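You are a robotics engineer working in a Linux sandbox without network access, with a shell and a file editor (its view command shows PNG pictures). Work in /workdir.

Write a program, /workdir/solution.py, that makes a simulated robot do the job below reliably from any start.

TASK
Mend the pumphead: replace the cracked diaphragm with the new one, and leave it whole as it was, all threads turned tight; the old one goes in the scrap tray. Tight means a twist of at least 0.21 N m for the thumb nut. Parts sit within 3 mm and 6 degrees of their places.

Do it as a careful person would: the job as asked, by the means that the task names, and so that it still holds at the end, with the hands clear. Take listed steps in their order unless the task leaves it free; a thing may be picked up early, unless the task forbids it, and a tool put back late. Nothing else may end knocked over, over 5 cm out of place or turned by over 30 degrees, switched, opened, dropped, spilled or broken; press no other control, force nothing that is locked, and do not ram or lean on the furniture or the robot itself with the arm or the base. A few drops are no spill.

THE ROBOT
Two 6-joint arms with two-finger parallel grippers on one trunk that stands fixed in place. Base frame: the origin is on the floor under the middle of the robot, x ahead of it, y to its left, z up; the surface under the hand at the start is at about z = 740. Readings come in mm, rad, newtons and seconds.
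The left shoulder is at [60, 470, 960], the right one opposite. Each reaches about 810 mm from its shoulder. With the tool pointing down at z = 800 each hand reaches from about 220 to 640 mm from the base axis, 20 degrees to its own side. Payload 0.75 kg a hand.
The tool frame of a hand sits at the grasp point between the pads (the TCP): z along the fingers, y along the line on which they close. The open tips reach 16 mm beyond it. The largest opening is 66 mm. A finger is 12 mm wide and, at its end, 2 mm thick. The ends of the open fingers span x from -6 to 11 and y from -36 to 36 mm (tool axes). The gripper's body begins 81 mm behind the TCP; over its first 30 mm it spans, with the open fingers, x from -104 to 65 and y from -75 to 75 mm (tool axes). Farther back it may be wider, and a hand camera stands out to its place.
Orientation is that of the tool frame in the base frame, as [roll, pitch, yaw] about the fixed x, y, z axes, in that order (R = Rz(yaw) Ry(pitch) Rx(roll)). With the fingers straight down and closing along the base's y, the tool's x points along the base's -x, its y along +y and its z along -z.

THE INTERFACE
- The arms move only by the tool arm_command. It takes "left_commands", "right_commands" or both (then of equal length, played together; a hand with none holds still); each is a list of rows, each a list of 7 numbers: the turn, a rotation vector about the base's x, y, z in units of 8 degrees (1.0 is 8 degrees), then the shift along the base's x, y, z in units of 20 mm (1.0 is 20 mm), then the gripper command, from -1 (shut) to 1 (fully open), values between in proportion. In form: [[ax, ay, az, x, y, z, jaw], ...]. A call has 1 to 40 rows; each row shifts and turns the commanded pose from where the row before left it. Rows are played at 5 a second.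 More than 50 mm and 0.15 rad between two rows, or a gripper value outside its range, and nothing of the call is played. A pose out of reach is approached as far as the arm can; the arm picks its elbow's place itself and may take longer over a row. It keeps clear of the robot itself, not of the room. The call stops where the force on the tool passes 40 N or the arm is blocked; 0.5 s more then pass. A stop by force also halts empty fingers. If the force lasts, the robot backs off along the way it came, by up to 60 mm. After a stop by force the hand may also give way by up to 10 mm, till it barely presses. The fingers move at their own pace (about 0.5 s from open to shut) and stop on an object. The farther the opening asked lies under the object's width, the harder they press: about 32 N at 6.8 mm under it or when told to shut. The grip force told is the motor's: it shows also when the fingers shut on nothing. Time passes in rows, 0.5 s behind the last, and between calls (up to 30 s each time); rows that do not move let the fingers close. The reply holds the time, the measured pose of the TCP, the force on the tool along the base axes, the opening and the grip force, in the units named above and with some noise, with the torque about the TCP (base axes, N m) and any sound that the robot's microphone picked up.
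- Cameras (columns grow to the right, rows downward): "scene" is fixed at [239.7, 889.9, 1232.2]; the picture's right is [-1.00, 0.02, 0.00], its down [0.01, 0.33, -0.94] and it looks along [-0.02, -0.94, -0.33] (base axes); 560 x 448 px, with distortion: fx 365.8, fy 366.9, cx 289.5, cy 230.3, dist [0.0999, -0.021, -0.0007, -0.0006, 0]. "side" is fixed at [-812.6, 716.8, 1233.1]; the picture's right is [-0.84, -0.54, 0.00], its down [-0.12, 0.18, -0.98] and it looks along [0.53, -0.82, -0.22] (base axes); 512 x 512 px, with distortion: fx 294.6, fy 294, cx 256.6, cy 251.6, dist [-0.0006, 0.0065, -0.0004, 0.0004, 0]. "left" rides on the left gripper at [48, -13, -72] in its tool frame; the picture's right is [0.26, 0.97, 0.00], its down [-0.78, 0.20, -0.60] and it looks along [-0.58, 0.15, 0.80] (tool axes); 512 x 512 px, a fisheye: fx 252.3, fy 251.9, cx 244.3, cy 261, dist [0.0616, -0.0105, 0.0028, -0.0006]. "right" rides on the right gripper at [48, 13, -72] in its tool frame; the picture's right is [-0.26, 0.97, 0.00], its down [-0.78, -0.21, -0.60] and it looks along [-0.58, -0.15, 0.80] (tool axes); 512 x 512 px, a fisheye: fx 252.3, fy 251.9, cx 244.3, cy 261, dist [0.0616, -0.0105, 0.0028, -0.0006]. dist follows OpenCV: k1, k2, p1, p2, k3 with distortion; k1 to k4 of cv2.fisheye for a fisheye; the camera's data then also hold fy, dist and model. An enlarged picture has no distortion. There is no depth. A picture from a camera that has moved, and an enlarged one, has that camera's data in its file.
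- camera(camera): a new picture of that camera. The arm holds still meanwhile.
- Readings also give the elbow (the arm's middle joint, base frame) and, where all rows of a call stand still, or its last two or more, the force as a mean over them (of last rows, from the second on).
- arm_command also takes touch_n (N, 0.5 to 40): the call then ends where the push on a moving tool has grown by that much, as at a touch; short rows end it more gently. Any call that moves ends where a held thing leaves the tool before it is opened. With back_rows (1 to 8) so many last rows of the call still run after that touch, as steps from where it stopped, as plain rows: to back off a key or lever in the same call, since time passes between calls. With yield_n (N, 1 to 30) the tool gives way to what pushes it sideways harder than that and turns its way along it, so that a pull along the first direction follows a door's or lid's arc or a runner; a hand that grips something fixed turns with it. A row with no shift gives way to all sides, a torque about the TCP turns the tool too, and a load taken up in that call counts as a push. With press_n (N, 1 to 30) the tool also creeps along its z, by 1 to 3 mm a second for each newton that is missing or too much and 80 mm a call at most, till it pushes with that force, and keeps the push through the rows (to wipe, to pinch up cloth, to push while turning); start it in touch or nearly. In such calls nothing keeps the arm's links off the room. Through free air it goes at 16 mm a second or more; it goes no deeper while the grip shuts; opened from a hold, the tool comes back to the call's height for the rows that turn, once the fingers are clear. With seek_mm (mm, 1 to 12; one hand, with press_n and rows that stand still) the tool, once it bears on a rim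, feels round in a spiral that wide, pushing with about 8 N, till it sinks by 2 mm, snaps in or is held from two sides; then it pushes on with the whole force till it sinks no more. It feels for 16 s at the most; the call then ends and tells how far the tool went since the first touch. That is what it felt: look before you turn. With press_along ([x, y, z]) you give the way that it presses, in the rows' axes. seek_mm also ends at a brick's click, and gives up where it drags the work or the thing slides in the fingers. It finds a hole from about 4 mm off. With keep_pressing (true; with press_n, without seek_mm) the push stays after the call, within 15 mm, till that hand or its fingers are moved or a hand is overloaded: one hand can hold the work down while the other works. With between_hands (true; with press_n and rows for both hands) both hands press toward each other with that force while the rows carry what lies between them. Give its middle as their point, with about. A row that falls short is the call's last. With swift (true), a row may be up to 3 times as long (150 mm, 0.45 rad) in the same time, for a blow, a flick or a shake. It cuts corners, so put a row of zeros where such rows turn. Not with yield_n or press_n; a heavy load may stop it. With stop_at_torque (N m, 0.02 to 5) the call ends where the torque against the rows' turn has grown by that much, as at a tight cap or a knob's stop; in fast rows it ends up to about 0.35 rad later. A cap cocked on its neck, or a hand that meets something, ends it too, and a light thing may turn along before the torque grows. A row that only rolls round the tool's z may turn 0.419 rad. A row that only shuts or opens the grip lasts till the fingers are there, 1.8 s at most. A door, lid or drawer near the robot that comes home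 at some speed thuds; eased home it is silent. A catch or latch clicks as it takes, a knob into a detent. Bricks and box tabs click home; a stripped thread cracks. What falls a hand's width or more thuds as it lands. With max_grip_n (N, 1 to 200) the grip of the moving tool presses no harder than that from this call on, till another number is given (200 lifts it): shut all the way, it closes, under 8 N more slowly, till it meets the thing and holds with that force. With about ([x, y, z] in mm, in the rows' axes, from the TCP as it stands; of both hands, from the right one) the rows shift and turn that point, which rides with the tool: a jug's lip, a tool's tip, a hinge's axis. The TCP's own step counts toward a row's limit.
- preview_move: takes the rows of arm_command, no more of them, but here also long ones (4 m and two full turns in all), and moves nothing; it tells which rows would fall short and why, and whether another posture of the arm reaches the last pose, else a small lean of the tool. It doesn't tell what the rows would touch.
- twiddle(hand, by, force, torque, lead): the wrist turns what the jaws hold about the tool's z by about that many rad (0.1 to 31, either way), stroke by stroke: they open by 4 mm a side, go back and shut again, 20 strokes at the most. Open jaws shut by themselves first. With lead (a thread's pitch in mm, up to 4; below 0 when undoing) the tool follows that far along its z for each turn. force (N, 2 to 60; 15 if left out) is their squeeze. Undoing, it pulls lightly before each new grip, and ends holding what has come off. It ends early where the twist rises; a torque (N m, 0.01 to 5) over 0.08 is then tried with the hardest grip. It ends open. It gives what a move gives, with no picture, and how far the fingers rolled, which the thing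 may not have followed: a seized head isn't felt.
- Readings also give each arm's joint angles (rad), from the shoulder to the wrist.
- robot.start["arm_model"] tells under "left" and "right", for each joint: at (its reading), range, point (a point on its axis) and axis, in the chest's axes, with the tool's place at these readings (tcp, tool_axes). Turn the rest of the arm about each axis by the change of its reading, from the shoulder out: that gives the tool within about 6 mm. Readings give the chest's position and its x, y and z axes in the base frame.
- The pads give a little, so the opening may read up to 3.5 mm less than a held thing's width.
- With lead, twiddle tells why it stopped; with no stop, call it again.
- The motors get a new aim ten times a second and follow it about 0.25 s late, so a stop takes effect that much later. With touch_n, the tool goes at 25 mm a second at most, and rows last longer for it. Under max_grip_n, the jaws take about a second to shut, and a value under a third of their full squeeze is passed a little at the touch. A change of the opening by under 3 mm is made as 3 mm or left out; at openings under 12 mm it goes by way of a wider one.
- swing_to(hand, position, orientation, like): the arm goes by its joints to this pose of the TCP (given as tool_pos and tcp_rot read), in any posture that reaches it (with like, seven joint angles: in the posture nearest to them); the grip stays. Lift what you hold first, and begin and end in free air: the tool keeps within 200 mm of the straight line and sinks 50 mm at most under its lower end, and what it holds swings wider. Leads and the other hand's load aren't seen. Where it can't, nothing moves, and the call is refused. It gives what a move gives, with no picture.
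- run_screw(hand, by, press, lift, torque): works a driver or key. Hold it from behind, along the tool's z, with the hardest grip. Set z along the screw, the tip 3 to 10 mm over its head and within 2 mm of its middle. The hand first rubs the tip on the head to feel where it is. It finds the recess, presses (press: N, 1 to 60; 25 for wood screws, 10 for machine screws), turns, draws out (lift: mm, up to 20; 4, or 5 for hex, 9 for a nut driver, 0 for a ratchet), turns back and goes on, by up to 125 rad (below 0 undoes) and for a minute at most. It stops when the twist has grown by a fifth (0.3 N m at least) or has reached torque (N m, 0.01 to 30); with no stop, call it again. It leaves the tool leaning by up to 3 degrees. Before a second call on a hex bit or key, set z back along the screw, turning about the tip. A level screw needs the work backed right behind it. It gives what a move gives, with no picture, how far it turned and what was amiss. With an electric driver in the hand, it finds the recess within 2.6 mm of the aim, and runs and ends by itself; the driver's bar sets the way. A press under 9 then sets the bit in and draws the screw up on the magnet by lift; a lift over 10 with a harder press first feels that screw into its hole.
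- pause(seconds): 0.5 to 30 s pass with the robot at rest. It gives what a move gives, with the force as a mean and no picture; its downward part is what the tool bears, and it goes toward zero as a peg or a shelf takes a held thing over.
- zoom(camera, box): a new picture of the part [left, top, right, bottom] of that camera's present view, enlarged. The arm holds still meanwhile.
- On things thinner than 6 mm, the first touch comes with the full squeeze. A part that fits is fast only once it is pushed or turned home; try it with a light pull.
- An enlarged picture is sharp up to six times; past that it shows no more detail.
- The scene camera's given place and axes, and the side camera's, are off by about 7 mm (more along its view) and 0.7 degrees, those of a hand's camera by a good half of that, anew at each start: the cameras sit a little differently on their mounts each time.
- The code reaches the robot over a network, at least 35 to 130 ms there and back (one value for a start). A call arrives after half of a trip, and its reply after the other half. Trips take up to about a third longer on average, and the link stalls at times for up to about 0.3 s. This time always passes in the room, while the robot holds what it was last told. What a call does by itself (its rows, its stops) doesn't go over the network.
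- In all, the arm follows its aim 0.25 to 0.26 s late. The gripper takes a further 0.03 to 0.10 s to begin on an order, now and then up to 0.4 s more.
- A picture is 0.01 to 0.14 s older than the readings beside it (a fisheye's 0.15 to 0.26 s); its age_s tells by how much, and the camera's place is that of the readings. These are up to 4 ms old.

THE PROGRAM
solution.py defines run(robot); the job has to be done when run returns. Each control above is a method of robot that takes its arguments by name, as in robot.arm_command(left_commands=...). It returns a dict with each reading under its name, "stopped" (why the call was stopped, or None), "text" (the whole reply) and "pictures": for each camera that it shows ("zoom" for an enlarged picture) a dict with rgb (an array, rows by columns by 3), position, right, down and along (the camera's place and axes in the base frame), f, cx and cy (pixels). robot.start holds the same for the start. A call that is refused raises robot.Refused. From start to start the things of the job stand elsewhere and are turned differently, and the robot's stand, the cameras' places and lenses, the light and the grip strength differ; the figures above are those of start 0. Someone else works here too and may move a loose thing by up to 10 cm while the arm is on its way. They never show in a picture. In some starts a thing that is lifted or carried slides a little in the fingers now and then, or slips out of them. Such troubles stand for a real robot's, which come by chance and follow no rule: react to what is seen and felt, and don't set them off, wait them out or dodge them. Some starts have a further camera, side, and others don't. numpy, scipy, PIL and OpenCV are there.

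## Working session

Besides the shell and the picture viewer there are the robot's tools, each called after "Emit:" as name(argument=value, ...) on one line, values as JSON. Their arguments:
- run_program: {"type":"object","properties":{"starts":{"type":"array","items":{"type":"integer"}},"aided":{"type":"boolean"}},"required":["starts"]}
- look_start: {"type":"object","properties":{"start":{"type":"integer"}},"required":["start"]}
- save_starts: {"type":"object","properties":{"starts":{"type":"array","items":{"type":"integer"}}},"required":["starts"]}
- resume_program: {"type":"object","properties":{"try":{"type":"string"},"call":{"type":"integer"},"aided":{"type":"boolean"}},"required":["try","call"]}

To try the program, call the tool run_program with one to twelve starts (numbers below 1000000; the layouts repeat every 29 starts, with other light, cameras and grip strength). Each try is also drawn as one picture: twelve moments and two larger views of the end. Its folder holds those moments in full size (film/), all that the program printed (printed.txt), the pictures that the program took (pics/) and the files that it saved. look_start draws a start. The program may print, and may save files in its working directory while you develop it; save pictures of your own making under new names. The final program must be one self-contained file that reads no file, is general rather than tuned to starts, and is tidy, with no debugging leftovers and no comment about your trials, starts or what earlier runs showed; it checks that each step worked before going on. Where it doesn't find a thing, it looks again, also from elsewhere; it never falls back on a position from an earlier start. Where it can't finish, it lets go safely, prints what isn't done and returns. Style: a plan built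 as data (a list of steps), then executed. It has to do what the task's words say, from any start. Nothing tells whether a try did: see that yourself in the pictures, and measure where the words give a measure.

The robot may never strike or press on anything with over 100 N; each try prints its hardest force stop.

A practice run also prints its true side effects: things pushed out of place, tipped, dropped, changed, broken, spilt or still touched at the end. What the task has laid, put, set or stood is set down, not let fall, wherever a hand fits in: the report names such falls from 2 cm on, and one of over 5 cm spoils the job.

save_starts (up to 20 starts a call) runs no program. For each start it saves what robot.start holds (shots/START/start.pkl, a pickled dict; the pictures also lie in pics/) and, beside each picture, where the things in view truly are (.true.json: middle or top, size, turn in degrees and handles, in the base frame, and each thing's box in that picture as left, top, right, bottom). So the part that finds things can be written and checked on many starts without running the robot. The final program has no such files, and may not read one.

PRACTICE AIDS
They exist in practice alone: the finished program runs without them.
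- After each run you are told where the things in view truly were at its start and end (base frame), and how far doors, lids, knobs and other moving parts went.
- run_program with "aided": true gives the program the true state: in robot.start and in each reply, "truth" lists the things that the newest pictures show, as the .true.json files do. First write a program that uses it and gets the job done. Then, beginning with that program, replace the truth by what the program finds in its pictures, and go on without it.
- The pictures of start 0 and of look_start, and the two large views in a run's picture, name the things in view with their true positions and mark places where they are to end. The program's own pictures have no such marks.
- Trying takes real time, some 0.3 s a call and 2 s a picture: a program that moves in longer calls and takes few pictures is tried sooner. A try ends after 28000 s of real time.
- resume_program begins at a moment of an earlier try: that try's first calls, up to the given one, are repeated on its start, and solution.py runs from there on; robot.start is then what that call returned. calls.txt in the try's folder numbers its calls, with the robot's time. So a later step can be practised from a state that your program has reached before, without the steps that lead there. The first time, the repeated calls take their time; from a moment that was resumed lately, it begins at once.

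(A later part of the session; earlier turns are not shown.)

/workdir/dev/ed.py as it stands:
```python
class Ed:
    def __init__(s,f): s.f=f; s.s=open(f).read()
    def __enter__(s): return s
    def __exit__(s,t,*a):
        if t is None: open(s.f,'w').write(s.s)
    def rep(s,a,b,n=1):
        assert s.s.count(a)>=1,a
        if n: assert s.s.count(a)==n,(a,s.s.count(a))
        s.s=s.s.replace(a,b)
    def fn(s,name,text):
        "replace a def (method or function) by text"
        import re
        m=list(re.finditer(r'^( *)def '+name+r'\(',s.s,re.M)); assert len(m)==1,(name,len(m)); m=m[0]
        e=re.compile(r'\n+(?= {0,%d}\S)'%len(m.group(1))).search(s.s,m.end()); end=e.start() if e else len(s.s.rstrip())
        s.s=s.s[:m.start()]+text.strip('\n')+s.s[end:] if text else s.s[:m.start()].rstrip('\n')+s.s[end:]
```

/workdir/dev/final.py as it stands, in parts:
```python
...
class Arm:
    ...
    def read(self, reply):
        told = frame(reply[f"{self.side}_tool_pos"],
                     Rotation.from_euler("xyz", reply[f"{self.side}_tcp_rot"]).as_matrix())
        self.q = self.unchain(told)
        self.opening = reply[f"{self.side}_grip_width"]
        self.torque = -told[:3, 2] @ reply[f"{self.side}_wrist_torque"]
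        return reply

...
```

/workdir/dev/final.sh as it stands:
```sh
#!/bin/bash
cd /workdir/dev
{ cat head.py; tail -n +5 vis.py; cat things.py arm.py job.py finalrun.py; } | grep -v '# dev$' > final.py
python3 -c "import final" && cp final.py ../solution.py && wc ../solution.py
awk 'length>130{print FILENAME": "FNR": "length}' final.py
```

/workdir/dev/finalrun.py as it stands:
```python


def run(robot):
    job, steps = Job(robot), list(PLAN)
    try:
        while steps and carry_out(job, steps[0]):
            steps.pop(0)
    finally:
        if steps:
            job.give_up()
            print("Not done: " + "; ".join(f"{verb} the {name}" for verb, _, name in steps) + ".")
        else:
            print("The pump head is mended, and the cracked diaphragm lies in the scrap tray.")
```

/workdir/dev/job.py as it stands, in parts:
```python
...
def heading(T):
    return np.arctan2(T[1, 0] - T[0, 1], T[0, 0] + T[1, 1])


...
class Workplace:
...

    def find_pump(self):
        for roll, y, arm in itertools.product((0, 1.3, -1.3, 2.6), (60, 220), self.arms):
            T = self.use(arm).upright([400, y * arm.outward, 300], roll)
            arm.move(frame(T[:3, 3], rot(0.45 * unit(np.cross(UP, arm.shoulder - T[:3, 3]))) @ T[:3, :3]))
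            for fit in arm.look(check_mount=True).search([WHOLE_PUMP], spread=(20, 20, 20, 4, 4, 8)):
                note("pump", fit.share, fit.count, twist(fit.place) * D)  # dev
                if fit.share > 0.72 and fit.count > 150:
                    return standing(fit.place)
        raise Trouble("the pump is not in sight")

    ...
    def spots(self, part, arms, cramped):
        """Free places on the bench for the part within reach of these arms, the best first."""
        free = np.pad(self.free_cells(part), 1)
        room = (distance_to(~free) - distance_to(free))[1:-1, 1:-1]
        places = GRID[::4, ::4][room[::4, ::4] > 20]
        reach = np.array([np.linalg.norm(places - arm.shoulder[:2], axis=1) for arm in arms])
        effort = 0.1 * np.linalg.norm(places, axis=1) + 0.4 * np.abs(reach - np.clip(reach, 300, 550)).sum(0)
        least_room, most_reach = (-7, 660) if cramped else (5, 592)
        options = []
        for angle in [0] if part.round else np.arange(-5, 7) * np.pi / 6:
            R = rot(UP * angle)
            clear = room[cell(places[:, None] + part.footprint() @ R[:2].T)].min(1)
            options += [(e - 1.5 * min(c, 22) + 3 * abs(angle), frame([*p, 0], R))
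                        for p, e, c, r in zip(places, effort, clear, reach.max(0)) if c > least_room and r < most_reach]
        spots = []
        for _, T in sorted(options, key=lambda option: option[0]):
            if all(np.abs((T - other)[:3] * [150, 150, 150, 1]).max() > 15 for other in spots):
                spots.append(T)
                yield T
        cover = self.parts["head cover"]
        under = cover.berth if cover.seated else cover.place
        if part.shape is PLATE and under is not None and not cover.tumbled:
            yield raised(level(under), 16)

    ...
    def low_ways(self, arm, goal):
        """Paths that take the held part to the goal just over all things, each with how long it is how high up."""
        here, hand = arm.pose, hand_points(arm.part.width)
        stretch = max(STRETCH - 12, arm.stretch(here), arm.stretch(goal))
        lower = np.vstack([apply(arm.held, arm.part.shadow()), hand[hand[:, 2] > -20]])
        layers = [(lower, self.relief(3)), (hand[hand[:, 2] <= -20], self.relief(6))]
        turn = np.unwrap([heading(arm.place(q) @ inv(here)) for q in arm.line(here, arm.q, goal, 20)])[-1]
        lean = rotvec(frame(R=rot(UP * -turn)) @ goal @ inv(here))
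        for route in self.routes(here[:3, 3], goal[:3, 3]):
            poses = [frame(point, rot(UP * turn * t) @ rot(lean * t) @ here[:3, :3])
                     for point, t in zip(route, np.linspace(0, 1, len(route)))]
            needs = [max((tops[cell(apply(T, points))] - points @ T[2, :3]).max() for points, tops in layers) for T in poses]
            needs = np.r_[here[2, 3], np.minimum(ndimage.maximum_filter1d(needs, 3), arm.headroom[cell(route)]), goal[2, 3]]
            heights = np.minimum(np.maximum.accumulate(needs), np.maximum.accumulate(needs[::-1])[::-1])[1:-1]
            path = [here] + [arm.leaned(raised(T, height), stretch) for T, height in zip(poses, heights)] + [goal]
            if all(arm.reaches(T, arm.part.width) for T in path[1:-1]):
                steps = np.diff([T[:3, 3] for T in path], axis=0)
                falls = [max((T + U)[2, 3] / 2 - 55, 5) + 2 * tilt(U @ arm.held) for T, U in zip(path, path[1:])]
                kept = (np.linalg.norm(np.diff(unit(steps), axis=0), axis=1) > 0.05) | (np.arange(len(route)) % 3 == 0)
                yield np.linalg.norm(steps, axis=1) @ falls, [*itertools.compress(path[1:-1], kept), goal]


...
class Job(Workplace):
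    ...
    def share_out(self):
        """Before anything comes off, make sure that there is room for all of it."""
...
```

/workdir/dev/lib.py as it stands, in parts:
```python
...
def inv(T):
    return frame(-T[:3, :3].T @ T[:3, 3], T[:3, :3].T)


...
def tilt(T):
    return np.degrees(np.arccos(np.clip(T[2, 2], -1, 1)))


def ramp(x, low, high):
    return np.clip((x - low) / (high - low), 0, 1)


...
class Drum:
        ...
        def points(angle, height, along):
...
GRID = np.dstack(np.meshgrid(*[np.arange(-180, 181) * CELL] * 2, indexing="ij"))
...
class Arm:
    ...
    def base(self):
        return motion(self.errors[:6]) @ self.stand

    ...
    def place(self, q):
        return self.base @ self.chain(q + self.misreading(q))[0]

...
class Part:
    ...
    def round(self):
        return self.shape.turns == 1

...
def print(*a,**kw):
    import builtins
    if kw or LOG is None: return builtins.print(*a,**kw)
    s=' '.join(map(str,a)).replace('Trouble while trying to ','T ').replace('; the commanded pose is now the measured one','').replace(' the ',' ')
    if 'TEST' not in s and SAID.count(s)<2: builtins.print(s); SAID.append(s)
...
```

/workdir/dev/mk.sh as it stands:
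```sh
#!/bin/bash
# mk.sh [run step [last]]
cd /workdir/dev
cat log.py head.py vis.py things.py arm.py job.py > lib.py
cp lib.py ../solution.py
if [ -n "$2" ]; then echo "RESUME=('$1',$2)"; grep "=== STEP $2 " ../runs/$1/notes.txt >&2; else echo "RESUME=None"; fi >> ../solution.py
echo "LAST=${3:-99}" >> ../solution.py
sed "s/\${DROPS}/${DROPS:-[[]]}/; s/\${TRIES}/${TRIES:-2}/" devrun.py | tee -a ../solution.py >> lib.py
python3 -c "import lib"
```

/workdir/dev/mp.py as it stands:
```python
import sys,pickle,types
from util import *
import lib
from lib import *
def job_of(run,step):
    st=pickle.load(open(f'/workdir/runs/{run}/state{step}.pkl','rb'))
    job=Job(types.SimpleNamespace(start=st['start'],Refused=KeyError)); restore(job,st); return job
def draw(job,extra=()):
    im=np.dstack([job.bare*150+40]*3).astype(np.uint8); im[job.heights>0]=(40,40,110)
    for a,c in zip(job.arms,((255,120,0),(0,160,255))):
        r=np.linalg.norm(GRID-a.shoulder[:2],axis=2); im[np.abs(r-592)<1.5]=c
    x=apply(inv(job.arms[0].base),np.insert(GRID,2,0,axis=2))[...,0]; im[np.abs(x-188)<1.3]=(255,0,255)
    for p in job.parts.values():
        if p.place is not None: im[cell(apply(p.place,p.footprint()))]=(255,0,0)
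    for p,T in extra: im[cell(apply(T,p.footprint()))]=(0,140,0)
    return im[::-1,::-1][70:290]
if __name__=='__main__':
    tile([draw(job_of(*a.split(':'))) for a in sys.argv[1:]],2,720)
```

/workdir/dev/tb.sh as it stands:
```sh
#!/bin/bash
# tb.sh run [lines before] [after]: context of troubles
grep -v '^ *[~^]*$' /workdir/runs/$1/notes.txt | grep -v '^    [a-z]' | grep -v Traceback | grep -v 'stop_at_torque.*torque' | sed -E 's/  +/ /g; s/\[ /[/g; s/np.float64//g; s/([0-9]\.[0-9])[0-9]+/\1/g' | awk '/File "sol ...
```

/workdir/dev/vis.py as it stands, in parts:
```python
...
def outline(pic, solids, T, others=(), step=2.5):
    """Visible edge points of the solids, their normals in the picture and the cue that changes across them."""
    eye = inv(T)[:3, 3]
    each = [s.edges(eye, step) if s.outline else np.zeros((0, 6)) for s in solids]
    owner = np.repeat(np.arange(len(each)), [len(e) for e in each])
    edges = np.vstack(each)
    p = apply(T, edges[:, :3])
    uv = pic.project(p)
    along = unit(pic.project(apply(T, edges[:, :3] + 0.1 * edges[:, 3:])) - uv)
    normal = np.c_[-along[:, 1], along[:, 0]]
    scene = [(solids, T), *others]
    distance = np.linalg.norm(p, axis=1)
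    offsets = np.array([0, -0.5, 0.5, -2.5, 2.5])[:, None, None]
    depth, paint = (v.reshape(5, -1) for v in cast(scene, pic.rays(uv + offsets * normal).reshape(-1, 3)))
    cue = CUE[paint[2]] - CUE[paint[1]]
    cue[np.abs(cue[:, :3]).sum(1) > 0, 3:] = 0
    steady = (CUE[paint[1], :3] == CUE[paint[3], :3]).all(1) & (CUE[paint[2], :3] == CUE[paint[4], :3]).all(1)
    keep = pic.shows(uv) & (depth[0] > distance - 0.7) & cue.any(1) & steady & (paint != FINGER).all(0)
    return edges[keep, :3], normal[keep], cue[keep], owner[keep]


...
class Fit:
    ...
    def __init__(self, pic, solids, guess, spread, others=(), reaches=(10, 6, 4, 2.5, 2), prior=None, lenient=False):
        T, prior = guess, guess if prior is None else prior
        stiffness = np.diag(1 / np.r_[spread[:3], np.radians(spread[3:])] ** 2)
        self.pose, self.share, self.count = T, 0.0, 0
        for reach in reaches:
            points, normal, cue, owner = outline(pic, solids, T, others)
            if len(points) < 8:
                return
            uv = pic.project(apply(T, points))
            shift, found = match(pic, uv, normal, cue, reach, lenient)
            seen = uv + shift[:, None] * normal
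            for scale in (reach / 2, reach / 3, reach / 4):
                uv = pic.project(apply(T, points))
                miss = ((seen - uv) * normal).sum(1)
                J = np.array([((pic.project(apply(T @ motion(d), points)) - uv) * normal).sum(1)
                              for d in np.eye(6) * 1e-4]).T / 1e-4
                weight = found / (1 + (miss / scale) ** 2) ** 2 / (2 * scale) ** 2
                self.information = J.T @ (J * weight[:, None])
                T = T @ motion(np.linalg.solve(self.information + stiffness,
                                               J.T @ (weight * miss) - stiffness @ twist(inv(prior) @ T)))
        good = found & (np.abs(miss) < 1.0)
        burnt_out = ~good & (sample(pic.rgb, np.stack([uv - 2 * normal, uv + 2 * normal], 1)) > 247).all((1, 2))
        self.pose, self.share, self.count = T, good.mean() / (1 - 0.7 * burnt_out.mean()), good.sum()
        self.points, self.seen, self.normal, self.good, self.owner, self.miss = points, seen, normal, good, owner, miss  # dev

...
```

View /workdir/runs/035_start48/film.png

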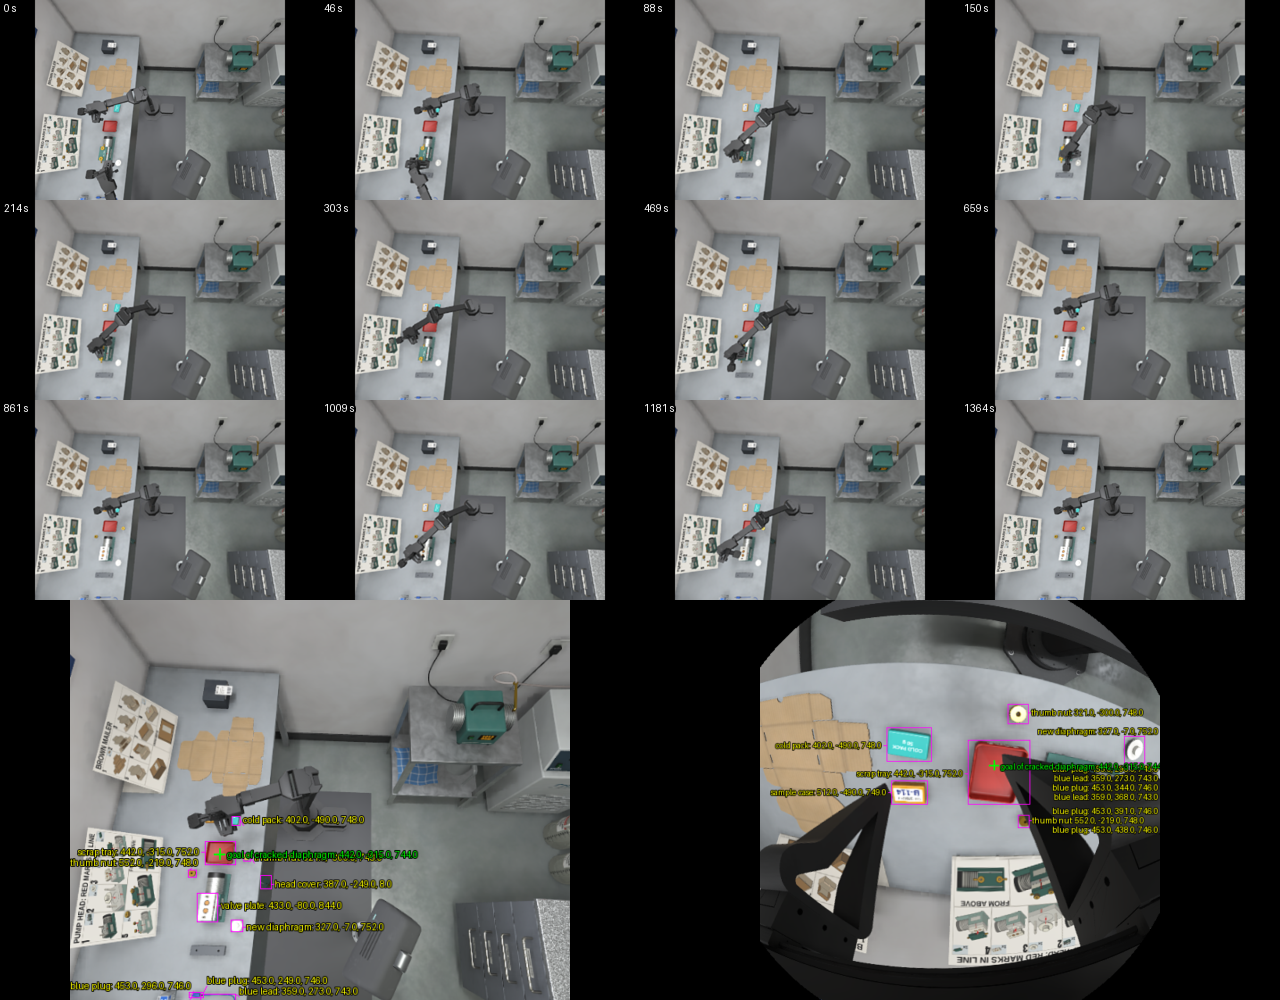

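```bash
cd /workdir/dev; cat t70.py; python3 t70.py 020 2>&1 | tail -40; cat > t82.py <<'E'
from mp import *
for s in (48,51,52,57,58,59,60,62,63,64):
    job=job_of(f'035_start{s}',2)
    xs=GRID[job.bare][:,0]; print(s,'edge',xs.min(),'base x of head',round(inv(job.arms[0].base)[0,3]),[(n[:5],p.arm.side[0],p.berth is not None and np.round(p.berth[:2,3]).astype(int).tolist()) for n,p in job.parts.items()][:5],np.round(job.parts['new diaphragm'].place[:2,3]))
E
python3 t82.py
```

```text
import pickle,glob,sys,numpy as np
def load(run):
    f=open(f'/workdir/runs/{run}/log.pkl','rb'); L=[]
    while True:
        try: L.append(pickle.load(f))
        except Exception: return L
for p in sorted(glob.glob('/workdir/runs/*/notes.txt')):
    run=p.split('/')[-2]
    if run<(sys.argv[1] if len(sys.argv)>1 else '0') or 'left the tool' not in open(p).read(): continue
    L=load(run); last={}
    for i,e in enumerate(L):
        if not isinstance(e[3],dict): continue
        if e[3].get('stopped') and 'left the tool' in e[3]['stopped']:
            side='left' if '(left' in e[3]['stopped'] else 'right'
            names=[l for l in open(p) if l.strip() and l.split()[0].isdigit() and int(l.split()[0])<=e[0] and ' held ' in l and '>>' not in l]
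            name=' '.join(names[-1].split()[2:4]) if names else '?'
            key='thumb nut' if 'nut' in name else name
            after=[(t['centre'],t['tilt']) for f in L[i:i+40] if isinstance(f[3],dict) for t in f[3].get('truth') or [] if t['name']==key and 'centre' in t][-2:]
            print(run,e[0],name,np.rint(e[3][side+'_tool_pos']),'->',after[-2:] if 'nut' in name else after[-1:])
022_start0 664 inlet nut [479. -38. 912.] -> [([480.0, -41.0, 884.0], 0), ([372.0, -119.0, 748.0], 0)]
022_start3 560 head cover [310. -28. 773.] -> [([432.0, 70.0, 862.0], 0)]
022_start3 676 inlet nut [437. 112. 900.] -> [([476.0, 109.0, 878.0], 0), ([323.0, 58.0, 748.0], 0)]
022_start3 705 inlet nut [462. 116. 892.] -> [([476.0, 109.0, 878.0], 0), ([323.0, 58.0, 748.0], 0)]
022_start5 229 outlet nut [433. -38. 907.] -> [([431.0, -41.0, 885.0], 0), ([325.0, -128.0, 748.0], 0)]
023_start2 337 valve plate [338. 175. 932.] -> [([337.0, 113.0, 750.0], 0)]
023_start6 865 motor-side nut [384. -68. 903.] -> [([382.0, 9.0, 878.0], 0), ([382.0, -69.0, 878.0], 0)]
024_start15 281 head cover [ 352. -122.  932.] -> []
024_start15 594 outer nut [434. -43. 909.] -> [([432.0, -41.0, 882.0], 0), ([556.0, -227.0, 748.0], 0)]
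024_start26 634 outer nut [430.   5. 915.] -> [([432.0, 9.0, 883.0], 0), ([324.0, -268.0, 748.0], 0)]
024_start9 282 motor-side nut [443.  21. 913.] -> [([433.0, 9.0, 886.0], 0), ([326.0, -276.0, 748.0], 0)]
024_start9 313 motor-side nut [416.  -1. 911.] -> [([320.0, 126.0, 748.0], 0), ([326.0, -276.0, 748.0], 0)]
024_start9 777 outer nut [433.  11. 920.] -> [([433.0, 9.0, 884.0], 0), ([326.0, -276.0, 748.0], 0)]
024_start9 818 outer nut [434.  15. 914.] -> [([433.0, 9.0, 882.0], 0), ([326.0, -276.0, 748.0], 0)]
027_start13 295 outer nut [386. -32. 904.] -> [([383.0, 218.0, 748.0], 0), ([523.0, -249.0, 748.0], 0)]
027_start15 1292 new diaphragm [324. -92. 941.] -> [([663.0, 117.0, 752.0], 180)]
028_start15 151 motor-side nut [ 541. -224.  828.] -> [([432.0, -41.0, 878.0], 0), ([539.0, -220.0, 748.0], 0)]
028_start15 574 head cover [ 316. -136.  852.] -> [([304.0, -138.0, 748.0], 0)]
028_start19 270 outer nut [ 323. -296.  838.] -> [([322.0, -299.0, 748.0], 0), ([553.0, -220.0, 748.0], 0)]
028_start19 357 valve plate [ 469. -141.  936.] -> [([502.0, -83.0, 756.0], 166)]
028_start27 154 motor-side nut [311. -60. 930.] -> [([382.0, 59.0, 878.0], 0), ([303.0, -129.0, 748.0], 0)]
028_start28 157 motor-side nut [293. -87. 931.] -> [([332.0, 59.0, 878.0], 0), ([240.0, -42.0, 748.0], 0)]
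030_start19 159 valve plate [371. 185. 837.] -> [([393.0, 181.0, 750.0], 0)]
032_start3 252 outer nut [301.  80. 811.] -> [([303.0, 89.0, 748.0], 0), ([513.0, 259.0, 748.0], 0)]
033_start6 152 motor-side nut [384. -67. 921.] -> [([382.0, 9.0, 878.0], 0), ([395.0, -59.0, 882.0], 42)]
033_start6 296 motor-side nut [383.   8. 910.] -> [([382.0, 9.0, 886.0], 1), ([242.0, -87.0, 748.0], 0)]
035_start48 289 head cover [382. -72. 902.] -> [([387.0, -249.0, 8.0], 0)]
035_start51 252 motor-side nut [482. -42. 919.] -> [([482.0, -41.0, 889.0], 8), ([373.0, -278.0, 748.0], 0)]
48 edge -172.5 base x of head 448 [('motor', 'r', [120, -140]), ('outer', 'r', [-110, -220]), ('head ', 'r', [-120, -90]), ('valve', 'r', [150, -250]), ('crack', 'r', [-140, 150])] [-105.   74.]
51 edge -172.5 base x of head 483 [('motor', 'r', [-110, -200]), ('outer', 'r', [-110, -290]), ('head ', 'r', [-120, -70]), ('valve', 'r', [-120, -390]), ('crack', 'r', False)] [-111.   66.]
52 edge -170.0 base x of head 383 [('motor', 'l', [-110, 70]), ('outer', 'l', [-120, -120]), ('head ', 'l', [130, 90]), ('valve', 'l', [190, 210]), ('crack', 'l', [-110, -40])] [-64. 239.]
57 edge -145.0 base x of head 338 [('motor', 'r', [-100, -180]), ('outer', 'l', [-90, 100]), ('head ', 'l', [240, 250]), ('valve', 'l', [240, 250]), ('crack', 'l', [-100, -110])] [-27. 269.]
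58 edge -172.5 base x of head 484 [('motor', 'r', [-110, -190]), ('outer', 'r', [-110, -280]), ('head ', 'r', [-120, -60]), ('valve', 'r', [-120, -380]), ('crack', 'r', [-120, 70])] [  1. 265.]
59 edge -132.5 base x of head 323 [('motor', 'r', [160, -310]), ('outer', 'l', [100, 90]), ('head ', 'r', [160, -190]), ('valve', 'r', [260, -290]), ('crack', 'l', False)] [-59. 284.]
60 edge -170.0 base x of head 382 [('motor', 'r', [-120, -90]), ('outer', 'l', [-100, 90]), ('head ', 'l', [150, 190]), ('valve', 'l', [-80, 260]), ('crack', 'l', [-110, 0])] [ 43. 264.]
62 edge -172.5 base x of head 432 [('motor', 'l', [100, 90]), ('outer', 'l', [-130, 0]), ('head ', 'l', [-50, 260]), ('valve', 'l', [-50, 260]), ('crack', 'l', [-120, -110])] [-118.  101.]
63 edge -172.5 base x of head 439 [('motor', 'r', [120, -150]), ('outer', 'r', [-110, -250]), ('head ', 'r', [-120, -120]), ('valve', 'r', [150, -280]), ('crack', 'r', [-130, 140])] [-105.   50.]
64 edge -172.5 base x of head 381 [('motor', 'r', [-120, 80]), ('outer', 'l', [140, 210]), ('head ', 'r', [-110, -170]), ('valve', 'r', [-110, -310]), ('crack', 'r', [-110, 0])] [-37. 242.]
```

```bash
cd /workdir/dev; cat t76.py; cp job.py job_p12.py; cat > p13.py <<'E'
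from ed import Ed
with Ed('job.py') as e:
    e.rep('''    def find_pump(self):
''','''    def edgeward(self, points):
        """How far these places lie in front of the pump, toward the edge of the bench."""
        return np.maximum((self.pump[:2, 3] - points[..., :2]) @ self.arms[0].base[:2, 0], 0)

    def find_pump(self):
''')
    e.rep('''        effort = 0.1 * np.linalg.norm(places, axis=1) + 0.4 * np.abs(reach - np.clip(reach, 300, 550)).sum(0)
''','''        effort = (0.1 * np.linalg.norm(places, axis=1) + 0.4 * np.abs(reach - np.clip(reach, 300, 550)).sum(0)
                  + (0.1 if part.round else 0.25) * self.edgeward(places))
''')
    e.rep('''                falls = [max((T + U)[2, 3] / 2 - 55, 5) + 2 * tilt(U @ arm.held) for T, U in zip(path, path[1:])]
''','''                middles = np.array([(T + U)[:3, 3] / 2 for T, U in zip(path, path[1:])])
                falls = np.maximum((middles[:, 2] - 55) * (1 + 2 * ramp(self.edgeward(middles), 0, 20)), 5)
                falls += [2 * tilt(T @ arm.held) for T in path[1:]]
''')
    e.rep('''each with how long it is how high up."""''','''each with how bad a fall from it would be."""''')
E
python3 p13.py; TRIES=8 ./mk.sh; cat > t83.py <<'E'
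from mp import *
import os,time
seen=set()
for run in sorted(os.listdir('/workdir/runs'),reverse=True):
    s=int(run.split('start')[1])%29
    if run<'023' or s in seen: continue
    try: job=job_of(run,1)
    except Exception as e: continue
    seen.add(s); t=time.time()
    try: job.share_out()
    except Exception as e: print(run,repr(e)); continue
    print(run,np.round(inv(job.arms[0].base)[:2,3]),[(n[:5],p.arm.side[0],p.berth is not None and np.round(np.r_[p.berth[:2,3],np.degrees(heading(p.berth))]).astype(int).tolist()[:2+(not p.round)]) for n,p in job.parts.items()][:5],round(time.time()-t))
E
python3 t83.py | tr -d "'"
```

```text
from mp import *
import time
ims=[]
for run in sys.argv[1:]:
    job=job_of(run,2); paths=[]
    def way(arm,part,A,B,g):
        arm.q=arm.joints_for(arm.leaned(A@g,STRETCH)); arm.part=part; arm.held=inv(g); part.place=None; part.seated=False
        t0=time.time(); ways=list(job.low_ways(arm,arm.leaned(B@g)))
        if not ways: print(run,part.name,'NONE'); return
        r,p=min(ways,key=lambda w:w[0]); P=np.array([(T@arm.held)[:3,3] for T in [arm.pose]+p]); paths.append(P)
        print(run[-2:],part.name[:5],arm.side[0],f'{time.time()-t0:.1f}s n{len(ways)} {ways[0][0]/1e3:.0f}>{r/1e3:.0f} tilt{max(tilt(T@arm.held) for T in p):.0f}',' '.join(','.join(str(int(round(x))) for x in q) for q in P[np.r_[True,np.linalg.norm(np.diff(P,axis=0),axis=1)[:-1]+np.linalg.norm(np.diff(P,axis=0),axis=1)[1:]>22,True]]))
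    for part in list(job.parts.values()):
        arm=part.arm
        if part.name=='new diaphragm':
            c=job.choose(part,[arm],part.seat,21)
            if c: way(arm,part,raised(part.place,22),raised(job.easiest(arm,part,part.seat,c[1],21)[1],28),c[1])
        elif part.name[0]=='c':
            place=frame([*job.tray[:2,3],4]); c=job.choose(part,job.arms,place,30)
            if c: c[0].part=part; c[0].q=c[0].joints_for(part.seat@c[1]); way(c[0],part,raised(part.seat,23),raised(job.easiest(c[0],part,place,c[1])[1],45),c[1])
            part.place=place; part.seated=False
        else:
            g=job.choose(part,[arm])[1]; way(arm,part,raised(part.seat,part.way_out+2),raised(part.berth,34),g); part.place=part.berth
    im=np.dstack([np.clip(job.relief(3),0,255)]*3).astype(np.uint8).copy()
    for P in paths: cv2.polylines(im,[np.array(cell(P)).T[:,::-1].astype(np.int32)],False,(255,60,60))
    ims.append(im[::-1,::-1][70:290])
tile(ims,2,720)
035_start64 [381. -35.] [(motor, r, [-100, 80]), (outer, l, [140, 210]), (head , r, [-110, -160, 0]), (valve, r, [-110, -300, 0]), (crack, r, [-110, 0])] 1
035_start63 [439. -73.] [(motor, r, [-110, -70]), (outer, r, [-100, -160]), (head , r, [130, -120, 0]), (valve, r, [150, -280, 0]), (crack, r, [-130, 140])] 1
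035_start62 [432. 114.] [(motor, l, [0, 260]), (outer, l, [-130, 0]), (head , l, [120, 100, 0]), (valve, l, [-100, 240, -60]), (crack, l, [-110, -130])] 1
035_start60 [382.  13.] [(motor, r, [-120, -90]), (outer, l, [-100, 90]), (head , l, [150, 190, 0]), (valve, l, [110, 80, 60]), (crack, l, [-110, 0])] 1
035_start59 [323.  16.] [(motor, r, [160, -310]), (outer, l, [100, 90]), (head , r, [160, -190, 30]), (valve, r, [260, -290, 0]), (crack, l, False)] 3
035_start58 [484. -77.] [(motor, r, [-110, -190]), (outer, r, [120, -160]), (head , r, [-120, -60, 0]), (valve, r, [160, -330, -120]), (crack, r, [-120, 70])] 1
035_start57 [338.  27.] [(motor, r, [-100, -180]), (outer, l, [-90, 100]), (head , l, [240, 250, -60]), (valve, l, [240, 250, -60]), (crack, l, [-100, -90])] 1
035_start52 [383.  70.] [(motor, l, [-100, 90]), (outer, l, [130, 220]), (head , l, [130, 90, 0]), (valve, l, [220, 230, 0]), (crack, l, [-110, -40])] 1
035_start51 [483. -81.] [(motor, r, [-110, -200]), (outer, r, [140, -310]), (head , r, [-120, -70, 0]), (valve, r, [-110, -310, 0]), (crack, r, False)] 1
035_start48 [448. -70.] [(motor, r, [-110, -60]), (outer, r, [-100, -160]), (head , r, [130, -120, 0]), (valve, r, [150, -270, 0]), (crack, r, [-140, 150])] 1
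034_start9 [443. -15.] [(motor, r, [-120, -90]), (outer, l, [10, 250]), (head , r, [160, -330, 30]), (valve, r, [-120, -200, 0]), (crack, r, [-120, 0])] 1
034_start18 [380.  65.] [(motor, l, [-100, 90]), (outer, l, [-10, 250]), (head , l, [130, 90, 0]), (valve, l, [-100, 240, -30]), (crack, l, [-110, -40])] 1
034_start10 [388. 119.] [(motor, l, [0, 250]), (outer, l, [130, 200]), (head , l, [130, 50, 0]), (valve, l, [-100, 250, -90]), (crack, l, [-110, -110])] 1
032_start8 [442. -27.] [(motor, r, [-100, -160]), (outer, l, [10, 250]), (head , r, [160, -310, 30]), (valve, r, [-120, -260, 0]), (crack, r, [-120, 30])] 0
032_start3 [427.  72.] [(motor, l, [80, 180]), (outer, l, [-110, 200]), (head , l, [10, 230, -60]), (valve, l, [10, 230, -60]), (crack, l, [-110, -60])] 1
028_start27 [382.  21.] [(motor, r, [120, -150]), (outer, l, [-80, 110]), (head , l, [120, 90, -30]), (valve, l, [-110, 230, -30]), (crack, l, [-110, -20])] 1
028_start25 [378. 122.] [(motor, l, [-100, 80]), (outer, l, [-120, 0]), (head , l, [-20, 260, -90]), (valve, l, [-110, -190, 150]), (crack, l, [-120, -90])] 1
028_start24 [433.  75.] [(motor, l, [90, 100]), (outer, l, [-100, 90]), (head , l, [140, 200, 0]), (valve, l, [140, 200, 0]), (crack, l, [-110, -60])] 1
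028_start21 [429. -90.] [(motor, r, [-110, -70]), (outer, r, [140, -250]), (head , r, [130, -120, 0]), (valve, r, [190, -340, -30]), (crack, r, [-120, 120])] 1
028_start15 [426. -87.] [(motor, r, [-110, -60]), (outer, r, [140, -250]), (head , r, [130, -120, 0]), (valve, r, [180, -350, 30]), (crack, r, [-110, 70])] 1
028_start13 [374. -34.] [(motor, r, [-110, -110]), (outer, l, [0, 250]), (head , r, [170, -270, 30]), (valve, r, [-110, -290, 0]), (crack, r, [-110, -10])] 0
027_start7 [503. -68.] [(motor, r, [-110, -190]), (outer, r, [-110, -280]), (head , r, [-120, -60, 0]), (valve, r, [160, -340, -120]), (crack, r, [-120, 70])] 1
027_start20 [331.  15.] [(motor, r, [140, -250]), (outer, l, [110, 60]), (head , r, [130, -120, 0]), (valve, r, [230, -290, 0]), (crack, l, False)] 3
027_start16 [424. -36.] [(motor, r, [-110, -60]), (outer, l, [-10, 250]), (head , r, [150, -280, 0]), (valve, r, [-110, -170, 0]), (crack, r, False)] 1
027_start14 [380.  12.] [(motor, r, [120, -160]), (outer, l, [-100, 90]), (head , l, [-100, 240, -30]), (valve, l, [220, 290, -60]), (crack, l, [-110, 0])] 0
024_start26 [435. -21.] [(motor, r, [-120, -250]), (outer, l, [-90, 100]), (head , r, [-120, -120, 0]), (valve, r, [-100, -330, -60]), (crack, r, [-120, 10])] 1
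024_start12 [434.  75.] [(motor, l, [90, 90]), (outer, l, [10, 250]), (head , l, [150, 190, 0]), (valve, l, [-100, 260, -90]), (crack, l, [-110, -60])] 1
024_start11 [444.  75.] [(motor, l, [90, 100]), (outer, l, [-100, 240]), (head , l, [-120, 90, 0]), (valve, l, [-120, 90, 0]), (crack, l, [-110, -60])] 1
```

```bash
cd /workdir/dev; sed -i 's/job=job_of(run,2); paths=\[\]/job=job_of(run,1); job.share_out(); paths=[]/' t76.py; python3 t76.py 035_start48 035_start64 035_start58 035_start57 | cut -c1-200
```

```text
48 motor r 1.1s n25 36>36 tilt0 0,-39,152 0,-39,151 -25,-44,151 -34,-46,142 -51,-49,142 -59,-51,106 -76,-54,73 -85,-56,37 -110,-60,34
48 outer r 1.4s n25 55>29 tilt0 0,39,152 0,39,151 18,19,151 37,0,142 55,-20,142 68,-33,115 74,-39,108 75,-48,94 75,-66,94 75,-84,94 75,-93,87 75,-102,77 75,-120,77 75,-147,77 61,-160,77 35,-160,77 8,-
48 head  r 1.3s n25 17>15 tilt0 0,0,152 0,0,151 24,-11,151 40,-18,151 48,-22,127 72,-33,123 81,-37,102 89,-41,88 97,-44,81 105,-48,67 105,-57,45 105,-65,40 105,-92,40 112,-120,34 130,-120,34
48 valve r 1.6s n25 21>16 tilt8 0,0,152 0,0,151 27,0,151 45,0,151 54,0,118 63,0,106 72,0,106 81,0,95 90,1,74 99,1,60 106,-1,53 106,-11,39 105,-29,39 105,-56,39 105,-83,39 105,-100,39 105,-109,34 105,-
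48 crack r 1.4s n25 29>17 tilt4 0,0,104 0,0,106 26,0,106 52,-1,106 70,-1,106 79,-1,89 86,-3,53 85,-22,53 84,-49,53 85,-77,53 85,-86,49 85,-104,49 86,-132,49 77,-156,49 60,-176,49 44,-196,49 27,-217,49
48 new d r 1.5s n25 53>32 tilt2 -105,74,25 -105,74,51 -106,67,51 -106,49,51 -106,32,51 -101,28,51 -84,23,51 -75,21,88 -67,19,106 -50,14,106 -25,7,106 0,0,106 0,0,109
64 motor r 1.7s n25 51>46 tilt0 0,-39,152 0,-39,151 -24,-28,151 -56,-14,142 -63,-10,122 -71,-7,108 -79,-3,94 -87,0,94 -95,4,80 -103,8,56 -105,24,56 -105,50,56 -105,76,56 -100,80,34 -100,80,34
64 outer l 1.6s n25 38>38 tilt0 0,39,152 0,39,152 17,60,152 34,80,152 50,101,152 67,121,152 84,142,152 101,162,152 118,183,152 123,189,159 129,196,169 140,210,174 140,210,34
64 head  r 1.3s n25 51>40 tilt0 0,0,152 0,0,151 20,-17,151 40,-34,151 47,-40,148 54,-46,134 67,-57,126 74,-63,116 75,-71,102 75,-80,97 75,-98,97 75,-124,97 75,-151,97 75,-160,97 58,-160,97 31,-160,97 
64 valve r 1.8s n25 65>31 tilt5 0,0,152 0,0,151 27,0,151 45,0,151 54,0,118 63,0,106 75,-5,96 75,-33,96 75,-60,96 75,-87,96 75,-113,96 75,-140,96 75,-167,96 63,-188,91 48,-197,91 41,-202,52 18,-217,52 
64 crack r 1.5s n25 30>21 tilt4 0,0,104 0,0,106 27,0,106 53,0,106 72,1,106 74,-5,90 74,-33,89 74,-59,89 74,-86,89 74,-113,89 74,-139,89 70,-147,89 60,-162,69 55,-169,54 40,-192,49 30,-206,49 15,-228,4
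58 motor r 1.3s n25 38>16 tilt0 0,-39,152 0,-39,151 15,-61,151 25,-75,142 30,-83,137 36,-90,124 41,-97,104 46,-104,94 61,-126,78 71,-141,52 81,-155,42 92,-170,42 102,-184,42 103,-190,42 76,-190,42 50,
58 outer r 1.4s n25 21>19 tilt0 0,39,152 0,39,151 21,23,151 43,7,142 57,-3,142 64,-9,131 78,-19,106 92,-30,100 100,-35,89 107,-58,80 107,-67,58 107,-76,49 107,-120,34 107,-147,34 120,-160,34
58 head  r 1.3s n25 42>41 tilt0 0,0,152 0,0,151 -26,0,151 -44,0,151 -53,0,126 -70,0,126 -79,0,109 -88,0,89 -97,0,82 -105,0,69 -107,-9,42 -111,-26,34 -118,-51,34 -120,-60,34
58 valve r 1.8s n25 28>23 tilt0 0,0,152 0,0,151 16,-21,151 32,-42,151 43,-56,151 49,-63,133 59,-76,106 70,-90,96 81,-104,94 97,-125,82 103,-132,52 103,-149,52 103,-176,52 103,-202,52 103,-228,52 103,-
58 crack r 1.6s n25 30>18 tilt15 0,0,104 0,0,106 28,1,106 56,2,107 75,3,107 77,-4,53 76,-31,52 76,-41,49 75,-59,49 74,-86,49 74,-113,49 74,-140,49 70,-148,49 60,-162,49 45,-184,49 30,-207,49 15,-229,4
57 motor r 1.2s n25 37>19 tilt0 0,-39,152 0,-39,151 13,-62,151 21,-78,142 25,-86,138 29,-93,125 33,-101,104 58,-148,78 63,-156,59 75,-179,59 59,-180,49 50,-180,49 23,-180,49 -3,-180,49 -29,-180,49 -65
57 outer l 1.0s n25 40>38 tilt0 0,39,152 0,39,151 -20,55,151 -40,72,142 -47,77,122 -54,82,115 -60,88,101 -67,93,94 -74,99,80 -81,100,49 -90,100,49 -90,100,34
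57 head  l 1.8s n25 88>84 tilt0 0,0,152 0,0,152 27,0,152 54,0,152 72,0,152 76,5,152 76,31,152 76,58,152 76,84,152 77,111,152 77,137,152 88,157,152 104,167,152 111,171,166 126,181,196 134,185,201 141,1
57 valve l 1.8s n25 88>84 tilt0 0,0,152 0,0,152 27,0,152 54,0,152 72,0,152 76,5,152 76,31,152 76,58,152 76,84,152 77,111,152 77,137,152 88,157,152 104,167,152 111,171,165 126,181,195 134,185,200 141,1
57 crack r 1.4s n25 29>20 tilt7 0,0,104 0,0,106 25,0,106 52,0,106 70,0,106 73,-6,97 72,-35,97 72,-62,97 72,-90,97 72,-117,82 73,-126,67 73,-135,57 59,-166,49 44,-187,49 29,-208,49 14,-229,49 9,-235,49
57 new d l 1.4s n25 49>28 tilt2 -27,269,23 -27,269,52 -21,253,52 -18,245,57 -9,220,57 1,195,57 10,170,57 20,145,57 29,121,57 38,96,57 42,88,106 48,71,106 57,46,106 67,22,106 73,5,106 70,0,106 44,0,106
```

View /tmp/m.png

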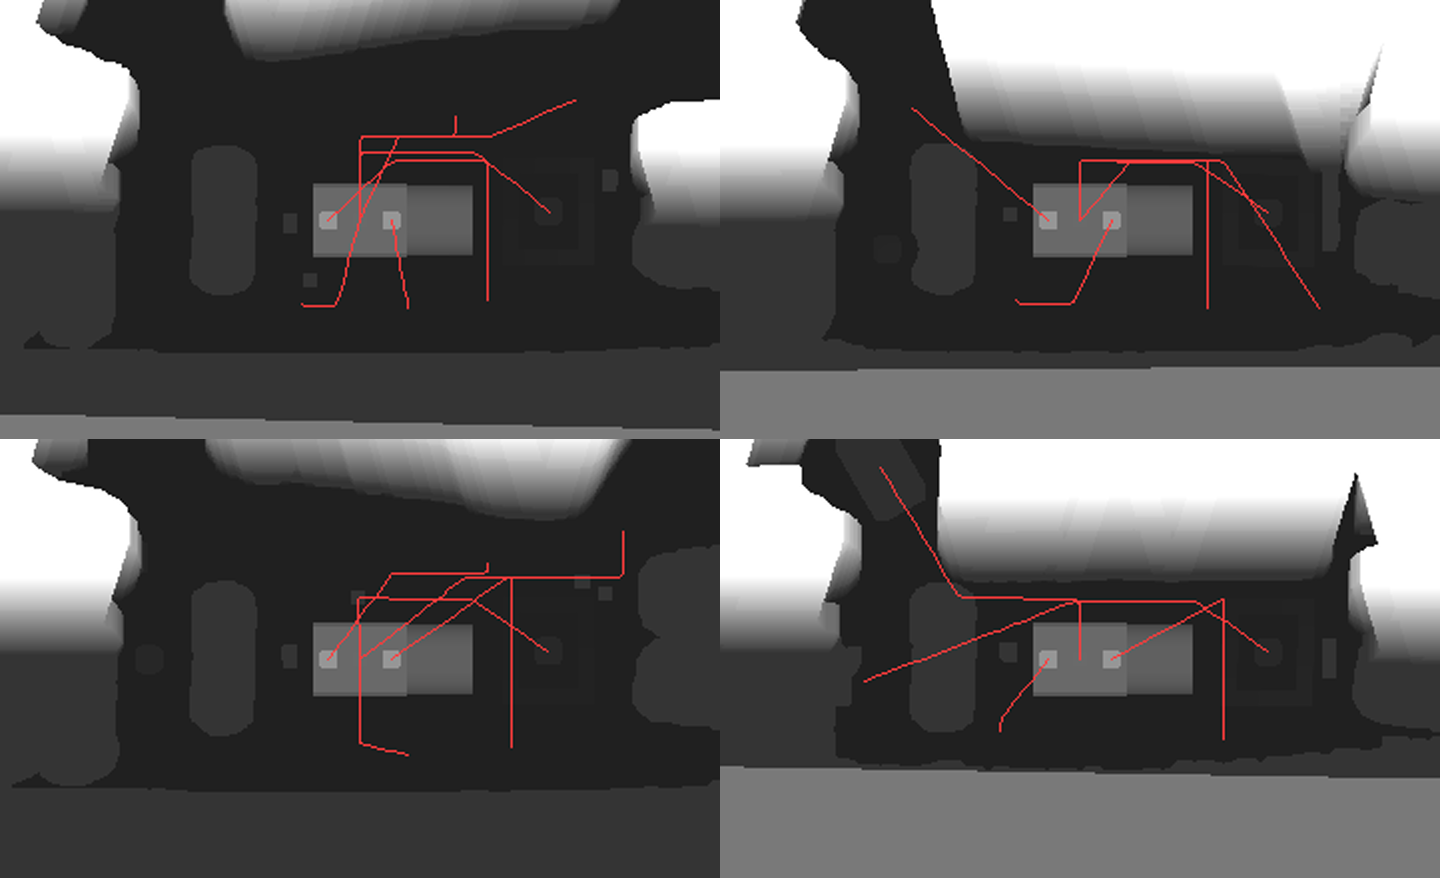

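```bash
cd /workdir/dev; ./final.sh; cat > t84.py <<'E'
import ast,re,collections
s=open('final.py').read(); t=ast.parse(s)
words=collections.Counter(re.findall(r'[A-Za-z_]\w*',s))
for n in ast.walk(t):
    if isinstance(n,(ast.FunctionDef,ast.ClassDef)) and words[n.name]<2: print('unused def',n.name)
    if isinstance(n,ast.Name) and isinstance(n.ctx,ast.Store) and words[n.id]<2: print('unused name',n.id)
    if isinstance(n,ast.Attribute) and isinstance(n.ctx,ast.Store) and words[n.attr]<2: print('unused attr',n.attr)
    if isinstance(n,ast.FunctionDef):
        loads={m.id for m in ast.walk(n) if isinstance(m,ast.Name) and isinstance(m.ctx,ast.Load)}
        for a in n.args.args:
            if a.arg not in loads and a.arg!='self': print('unused arg',n.name,a.arg)
        for m in ast.walk(n):
            if isinstance(m,ast.Name) and isinstance(m.ctx,ast.Store) and m.id not in loads and m.id!='_': print('unused local',n.name,m.id)
import builtins,final
stores={m.id for m in ast.walk(t) if isinstance(m,ast.Name) and isinstance(m.ctx,ast.Store)}|{a.arg for a in ast.walk(t) if isinstance(a,ast.arg)}|{n.name for n in ast.walk(t) if isinstance(n,(ast.FunctionDef,ast.ExceptHandler))}
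print({m.id for m in ast.walk(t) if isinstance(m,ast.Name)}-stores-set(dir(builtins))-set(dir(final)))
print(collections.Counter(len(l)//10*10 for l in s.split('\n') if len(l)>100))
E
python3 t84.py; grep -n "#" final.py | grep -v "# ----" | cut -c1-160
```

```text
 1929 11985 98261 ../solution.py
unused arg edges eye
unused arg edges eye
unused local __init__ owner
unused def __post_init__
unused name BENCH
set()
Counter({100: 101, 110: 73, 120: 29})
229:# A paint is what it adds to each cue of a picture: green, gold, red, light and dark.
329:# Lengths are in mm. The pump's frame has its origin on the bench under the head, z up and the motor toward -y.
365:    sunk: list = None  # what shows of it in its seat
366:    afar: list = None  # what shows of it from high above
367:    credit: float = 1.0  # less where it has so few edges that it fits too easily
556:SLOW = 1.6  # mm a row, wherever something may be touched
557:JERK = np.array([0.3] * 3 + [0.0013] * 3)  # mm and rad by which any move may miss
558:# How far off they may be: the arm's stand, its joints' zeros, their bend under load and the camera's mount.
867:STROKE = 2.8  # rad of wrist roll to either side
868:THREAD_RUN = 7.5  # mm that a nut rises before it is free
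869:TIGHT = 0.33  # N m as read: the 0.21 asked for, the wrist's own friction and a margin
870:CARRY_HEIGHT = 32.0  # mm under a part that is carried over bare bench
871:FINGERTIPS = np.array([3.9, 0, 16])  # in the tool's frame
872:MEETING = (340, 0, 1090)  # where the hands meet, in the base frame
875:# A part's height, and what it is like when it lies upside down: its shape, and how wide and how high it is gripped.
1642:        doubt = 1.1 if part.round else 2  # grows each time the part ends nearly home
```

```bash
cd /workdir/dev; cat > p14.py <<'E'
from ed import Ed
with Ed('vis.py') as e:
    e.rep('''    each = [s.edges(eye, step) if s.outline else np.zeros((0, 6)) for s in solids]
    owner = np.repeat(np.arange(len(each)), [len(e) for e in each])
    edges = np.vstack(each)
''','''    edges = np.vstack([solid.edges(eye, step) for solid in solids if solid.outline])
''')
    e.rep(', cue[keep], owner[keep]',', cue[keep]')
    e.rep('points, normal, cue, owner = outline','points, normal, cue = outline')
    e.rep('self.good, self.owner, self.miss = points, seen, normal, good, owner, miss','self.good, self.miss = points, seen, normal, good, miss')
E
python3 p14.py; cat mke.sh e12.py e13.py; grep "=== STEP" ../runs/035_start60/notes.txt; ./tb.sh 035_start58 6 6 | head -60
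```

```text
#!/bin/bash
cd /workdir/dev; ./mk.sh; cat $1 >> ../solution.py
def run(robot):
    robot=Log(robot); ORIGIN[0]=np.r_[truth('head cover')[0][0][:2],740]
    job=Job(robot); job.survey(); job.share_out()
    def photo(part):
        for off,roll,h in ((0,0,192),(60,1.5,192),(-60,-1.5,192)):
            job.look_over(frame([0,off,0])@part.place,roll,h); note('PHOTO',part.name,part.upturned,TRUE(part))
    def twice(part):
        for k in range(2):
            try:
                job.turn_over(part); photo(part)
            except job.troubles as t:
                note(traceback.format_exc(-4)); print(part.name,k,t); job.free_hands()
    P=list(job.parts.values())
    twice(P[5])
    for k in (2,3,4,5):
        if not carry_out(job,PLAN[k]): return
        if k>2: twice(P[k-2])
SRC='028_start19'; STEP=5; NAME='valve plate'; NEAR=[20,-10,170]
def run(robot):
    robot=Log(robot); state=pickle.load(open(f'/workdir/runs/{SRC}/state{STEP}.pkl','rb')); now=robot.start; robot.start=state['start']
    START[0]=state['start']; job=Job(robot); restore(job,state)
    for a in job.arms: a.read(now); a.aim=a.chain(a.q)[0]; a.at_home=False; a.jaw=1.0
    for a in job.arms: a.go_home()
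    p=job.parts[NAME]; p.seated=False; p.astray=True; p.place=frame(NEAR); job.recover()
    def get(job,part):
        arm=job.fetch(part,[part.arm],part.seat,job.way_out(part)); job.put_aside(arm,[arm])
    print(carry_out(job,('get',get,NAME)))
0 === STEP 0 look over bench 0 1
74 === STEP 1 share out free room 121 16
74 === STEP 2 unscrew motor-side nut 122 16
184 === STEP 3 unscrew outer nut 313 19
284 === STEP 4 lift off head cover 475 22
319 === STEP 5 lift off valve plate 523 25
362 === STEP 6 scrap cracked diaphragm 578 27
408 === STEP 7 put in new diaphragm 649 32
469 === STEP 8 put back valve plate 747 35
514 === STEP 9 put back head cover 822 37
561 === STEP 10 screw on outer nut 892 40
675 === STEP 11 screw on motor-side nut 1152 45
794 === STEP 12 inspect finished work 1367 49
813 === STEP 13 take away hands 1394 52
609 over tip [0.4 -1.4 6.7 ]
612 held outer nut 0.0 0.8 48 [-0. 2.2 -1.1 -9.7 -0.0 -0. ] at [-0.1 39.0 138.2 ] 3.3 true [1 39 147] y41 t0 [-108 -188 8] y177 t0
612 stand [0. -0. 0.] [-0.5 0.1 0.7 ] [-8.0, -7.8, -2.6]
614 ran 8.2 True 0.0
620 held outer nut 0.0 0.7 43 [-0.0 0.2 -8.5 -11.1 0.0 -0. ] at [-0.5 35.4 135.0] 12.3 true [0 39 145] y79 t0 [-108 -188 8] y177 t0
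620 pull 5.1 [-0.9 -3.4 5.0] [4.5, 3.8, -1.5]
TROUBLE comes_up draw_up sight_held require :  the outer nut slipped out of the fingers
634 check pump 0.8 500 [0.7 0.5 -2.2 0.0 0.6 0.0]
637 at seat? outer nut 0.9 83 [0.6 39.1 135.6] 1.3 true [0 39 145] y79 t0 [-108 -188 8] y177 t0
642 sight outer nut 0.8 69 [0.2 38.8 136.1] 0.1 true [0 39 145] y79 t0 [-108 -188 8] y177 t0
645 sight outer nut 0.7 67 [0.3 38.9 136.9] 0.1 true [0 39 145] y79 t0 [-108 -188 8] y177 t0
655 sight outer nut 0.8 72 [1.3 38.8 138.1] 0.1 true [0 39 145] y79 t0 [-108 -188 8] y177 t0
664 ran 8.1 True 0.0
--
729 sight outer nut 0.8 79 [0.2 38.3 130.1] 0.2 true [0 39 138] y25 t0 [-108 -188 8] y177 t0
738 tight [0.1 0.2 0.2 0.2 0.2 0.3 0.3 0.3] 38.8
742 sight outer nut 0.9 79 [0.5 38.7 130.2] 0.0 true [0 39 138] y18 t0 [-108 -188 8] y177 t0
742 === STEP 11 screw on motor-side nut 1267 55
742 choose motor-side nut 0.1 ('right', 0, (-0.0)) [-108.3 -188.4 -0.5]
746 sight motor-side nut 0.0 0 [-108.3 -188.4 -0.5] 1.8 true [0 39 138] y18 t0 [-112 -89 8] y-176 t0
TROUBLE fetch pick sight require :  the motor-side nut is not where it was
755 check pump 0.7 498 [0.6 0.0 -2.1 -0.2 0.6 0.4]
758 seen motor-side nut 0.7 60 [-111.9 -89.2 9.2] 1.8 0.0
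761 again motor-side nut 0.7 78 [-110.6 -89.0 10.4] 3.8
774 examine motor-side nut False [(129, 2), (65, 2)] true [0 39 138] y18 t0 [-112 -89 8] y-176 t0
774 choose motor-side nut 1.1 ('right', 0, (0.6)) [-111.2 -89.8 -2.6 ]
778 sight motor-side nut 0.8 78 [-112.0 -89.2 -2.2] 1.1 true [0 39 138] y18 t0 [-112 -89 8] y-176 t0
```

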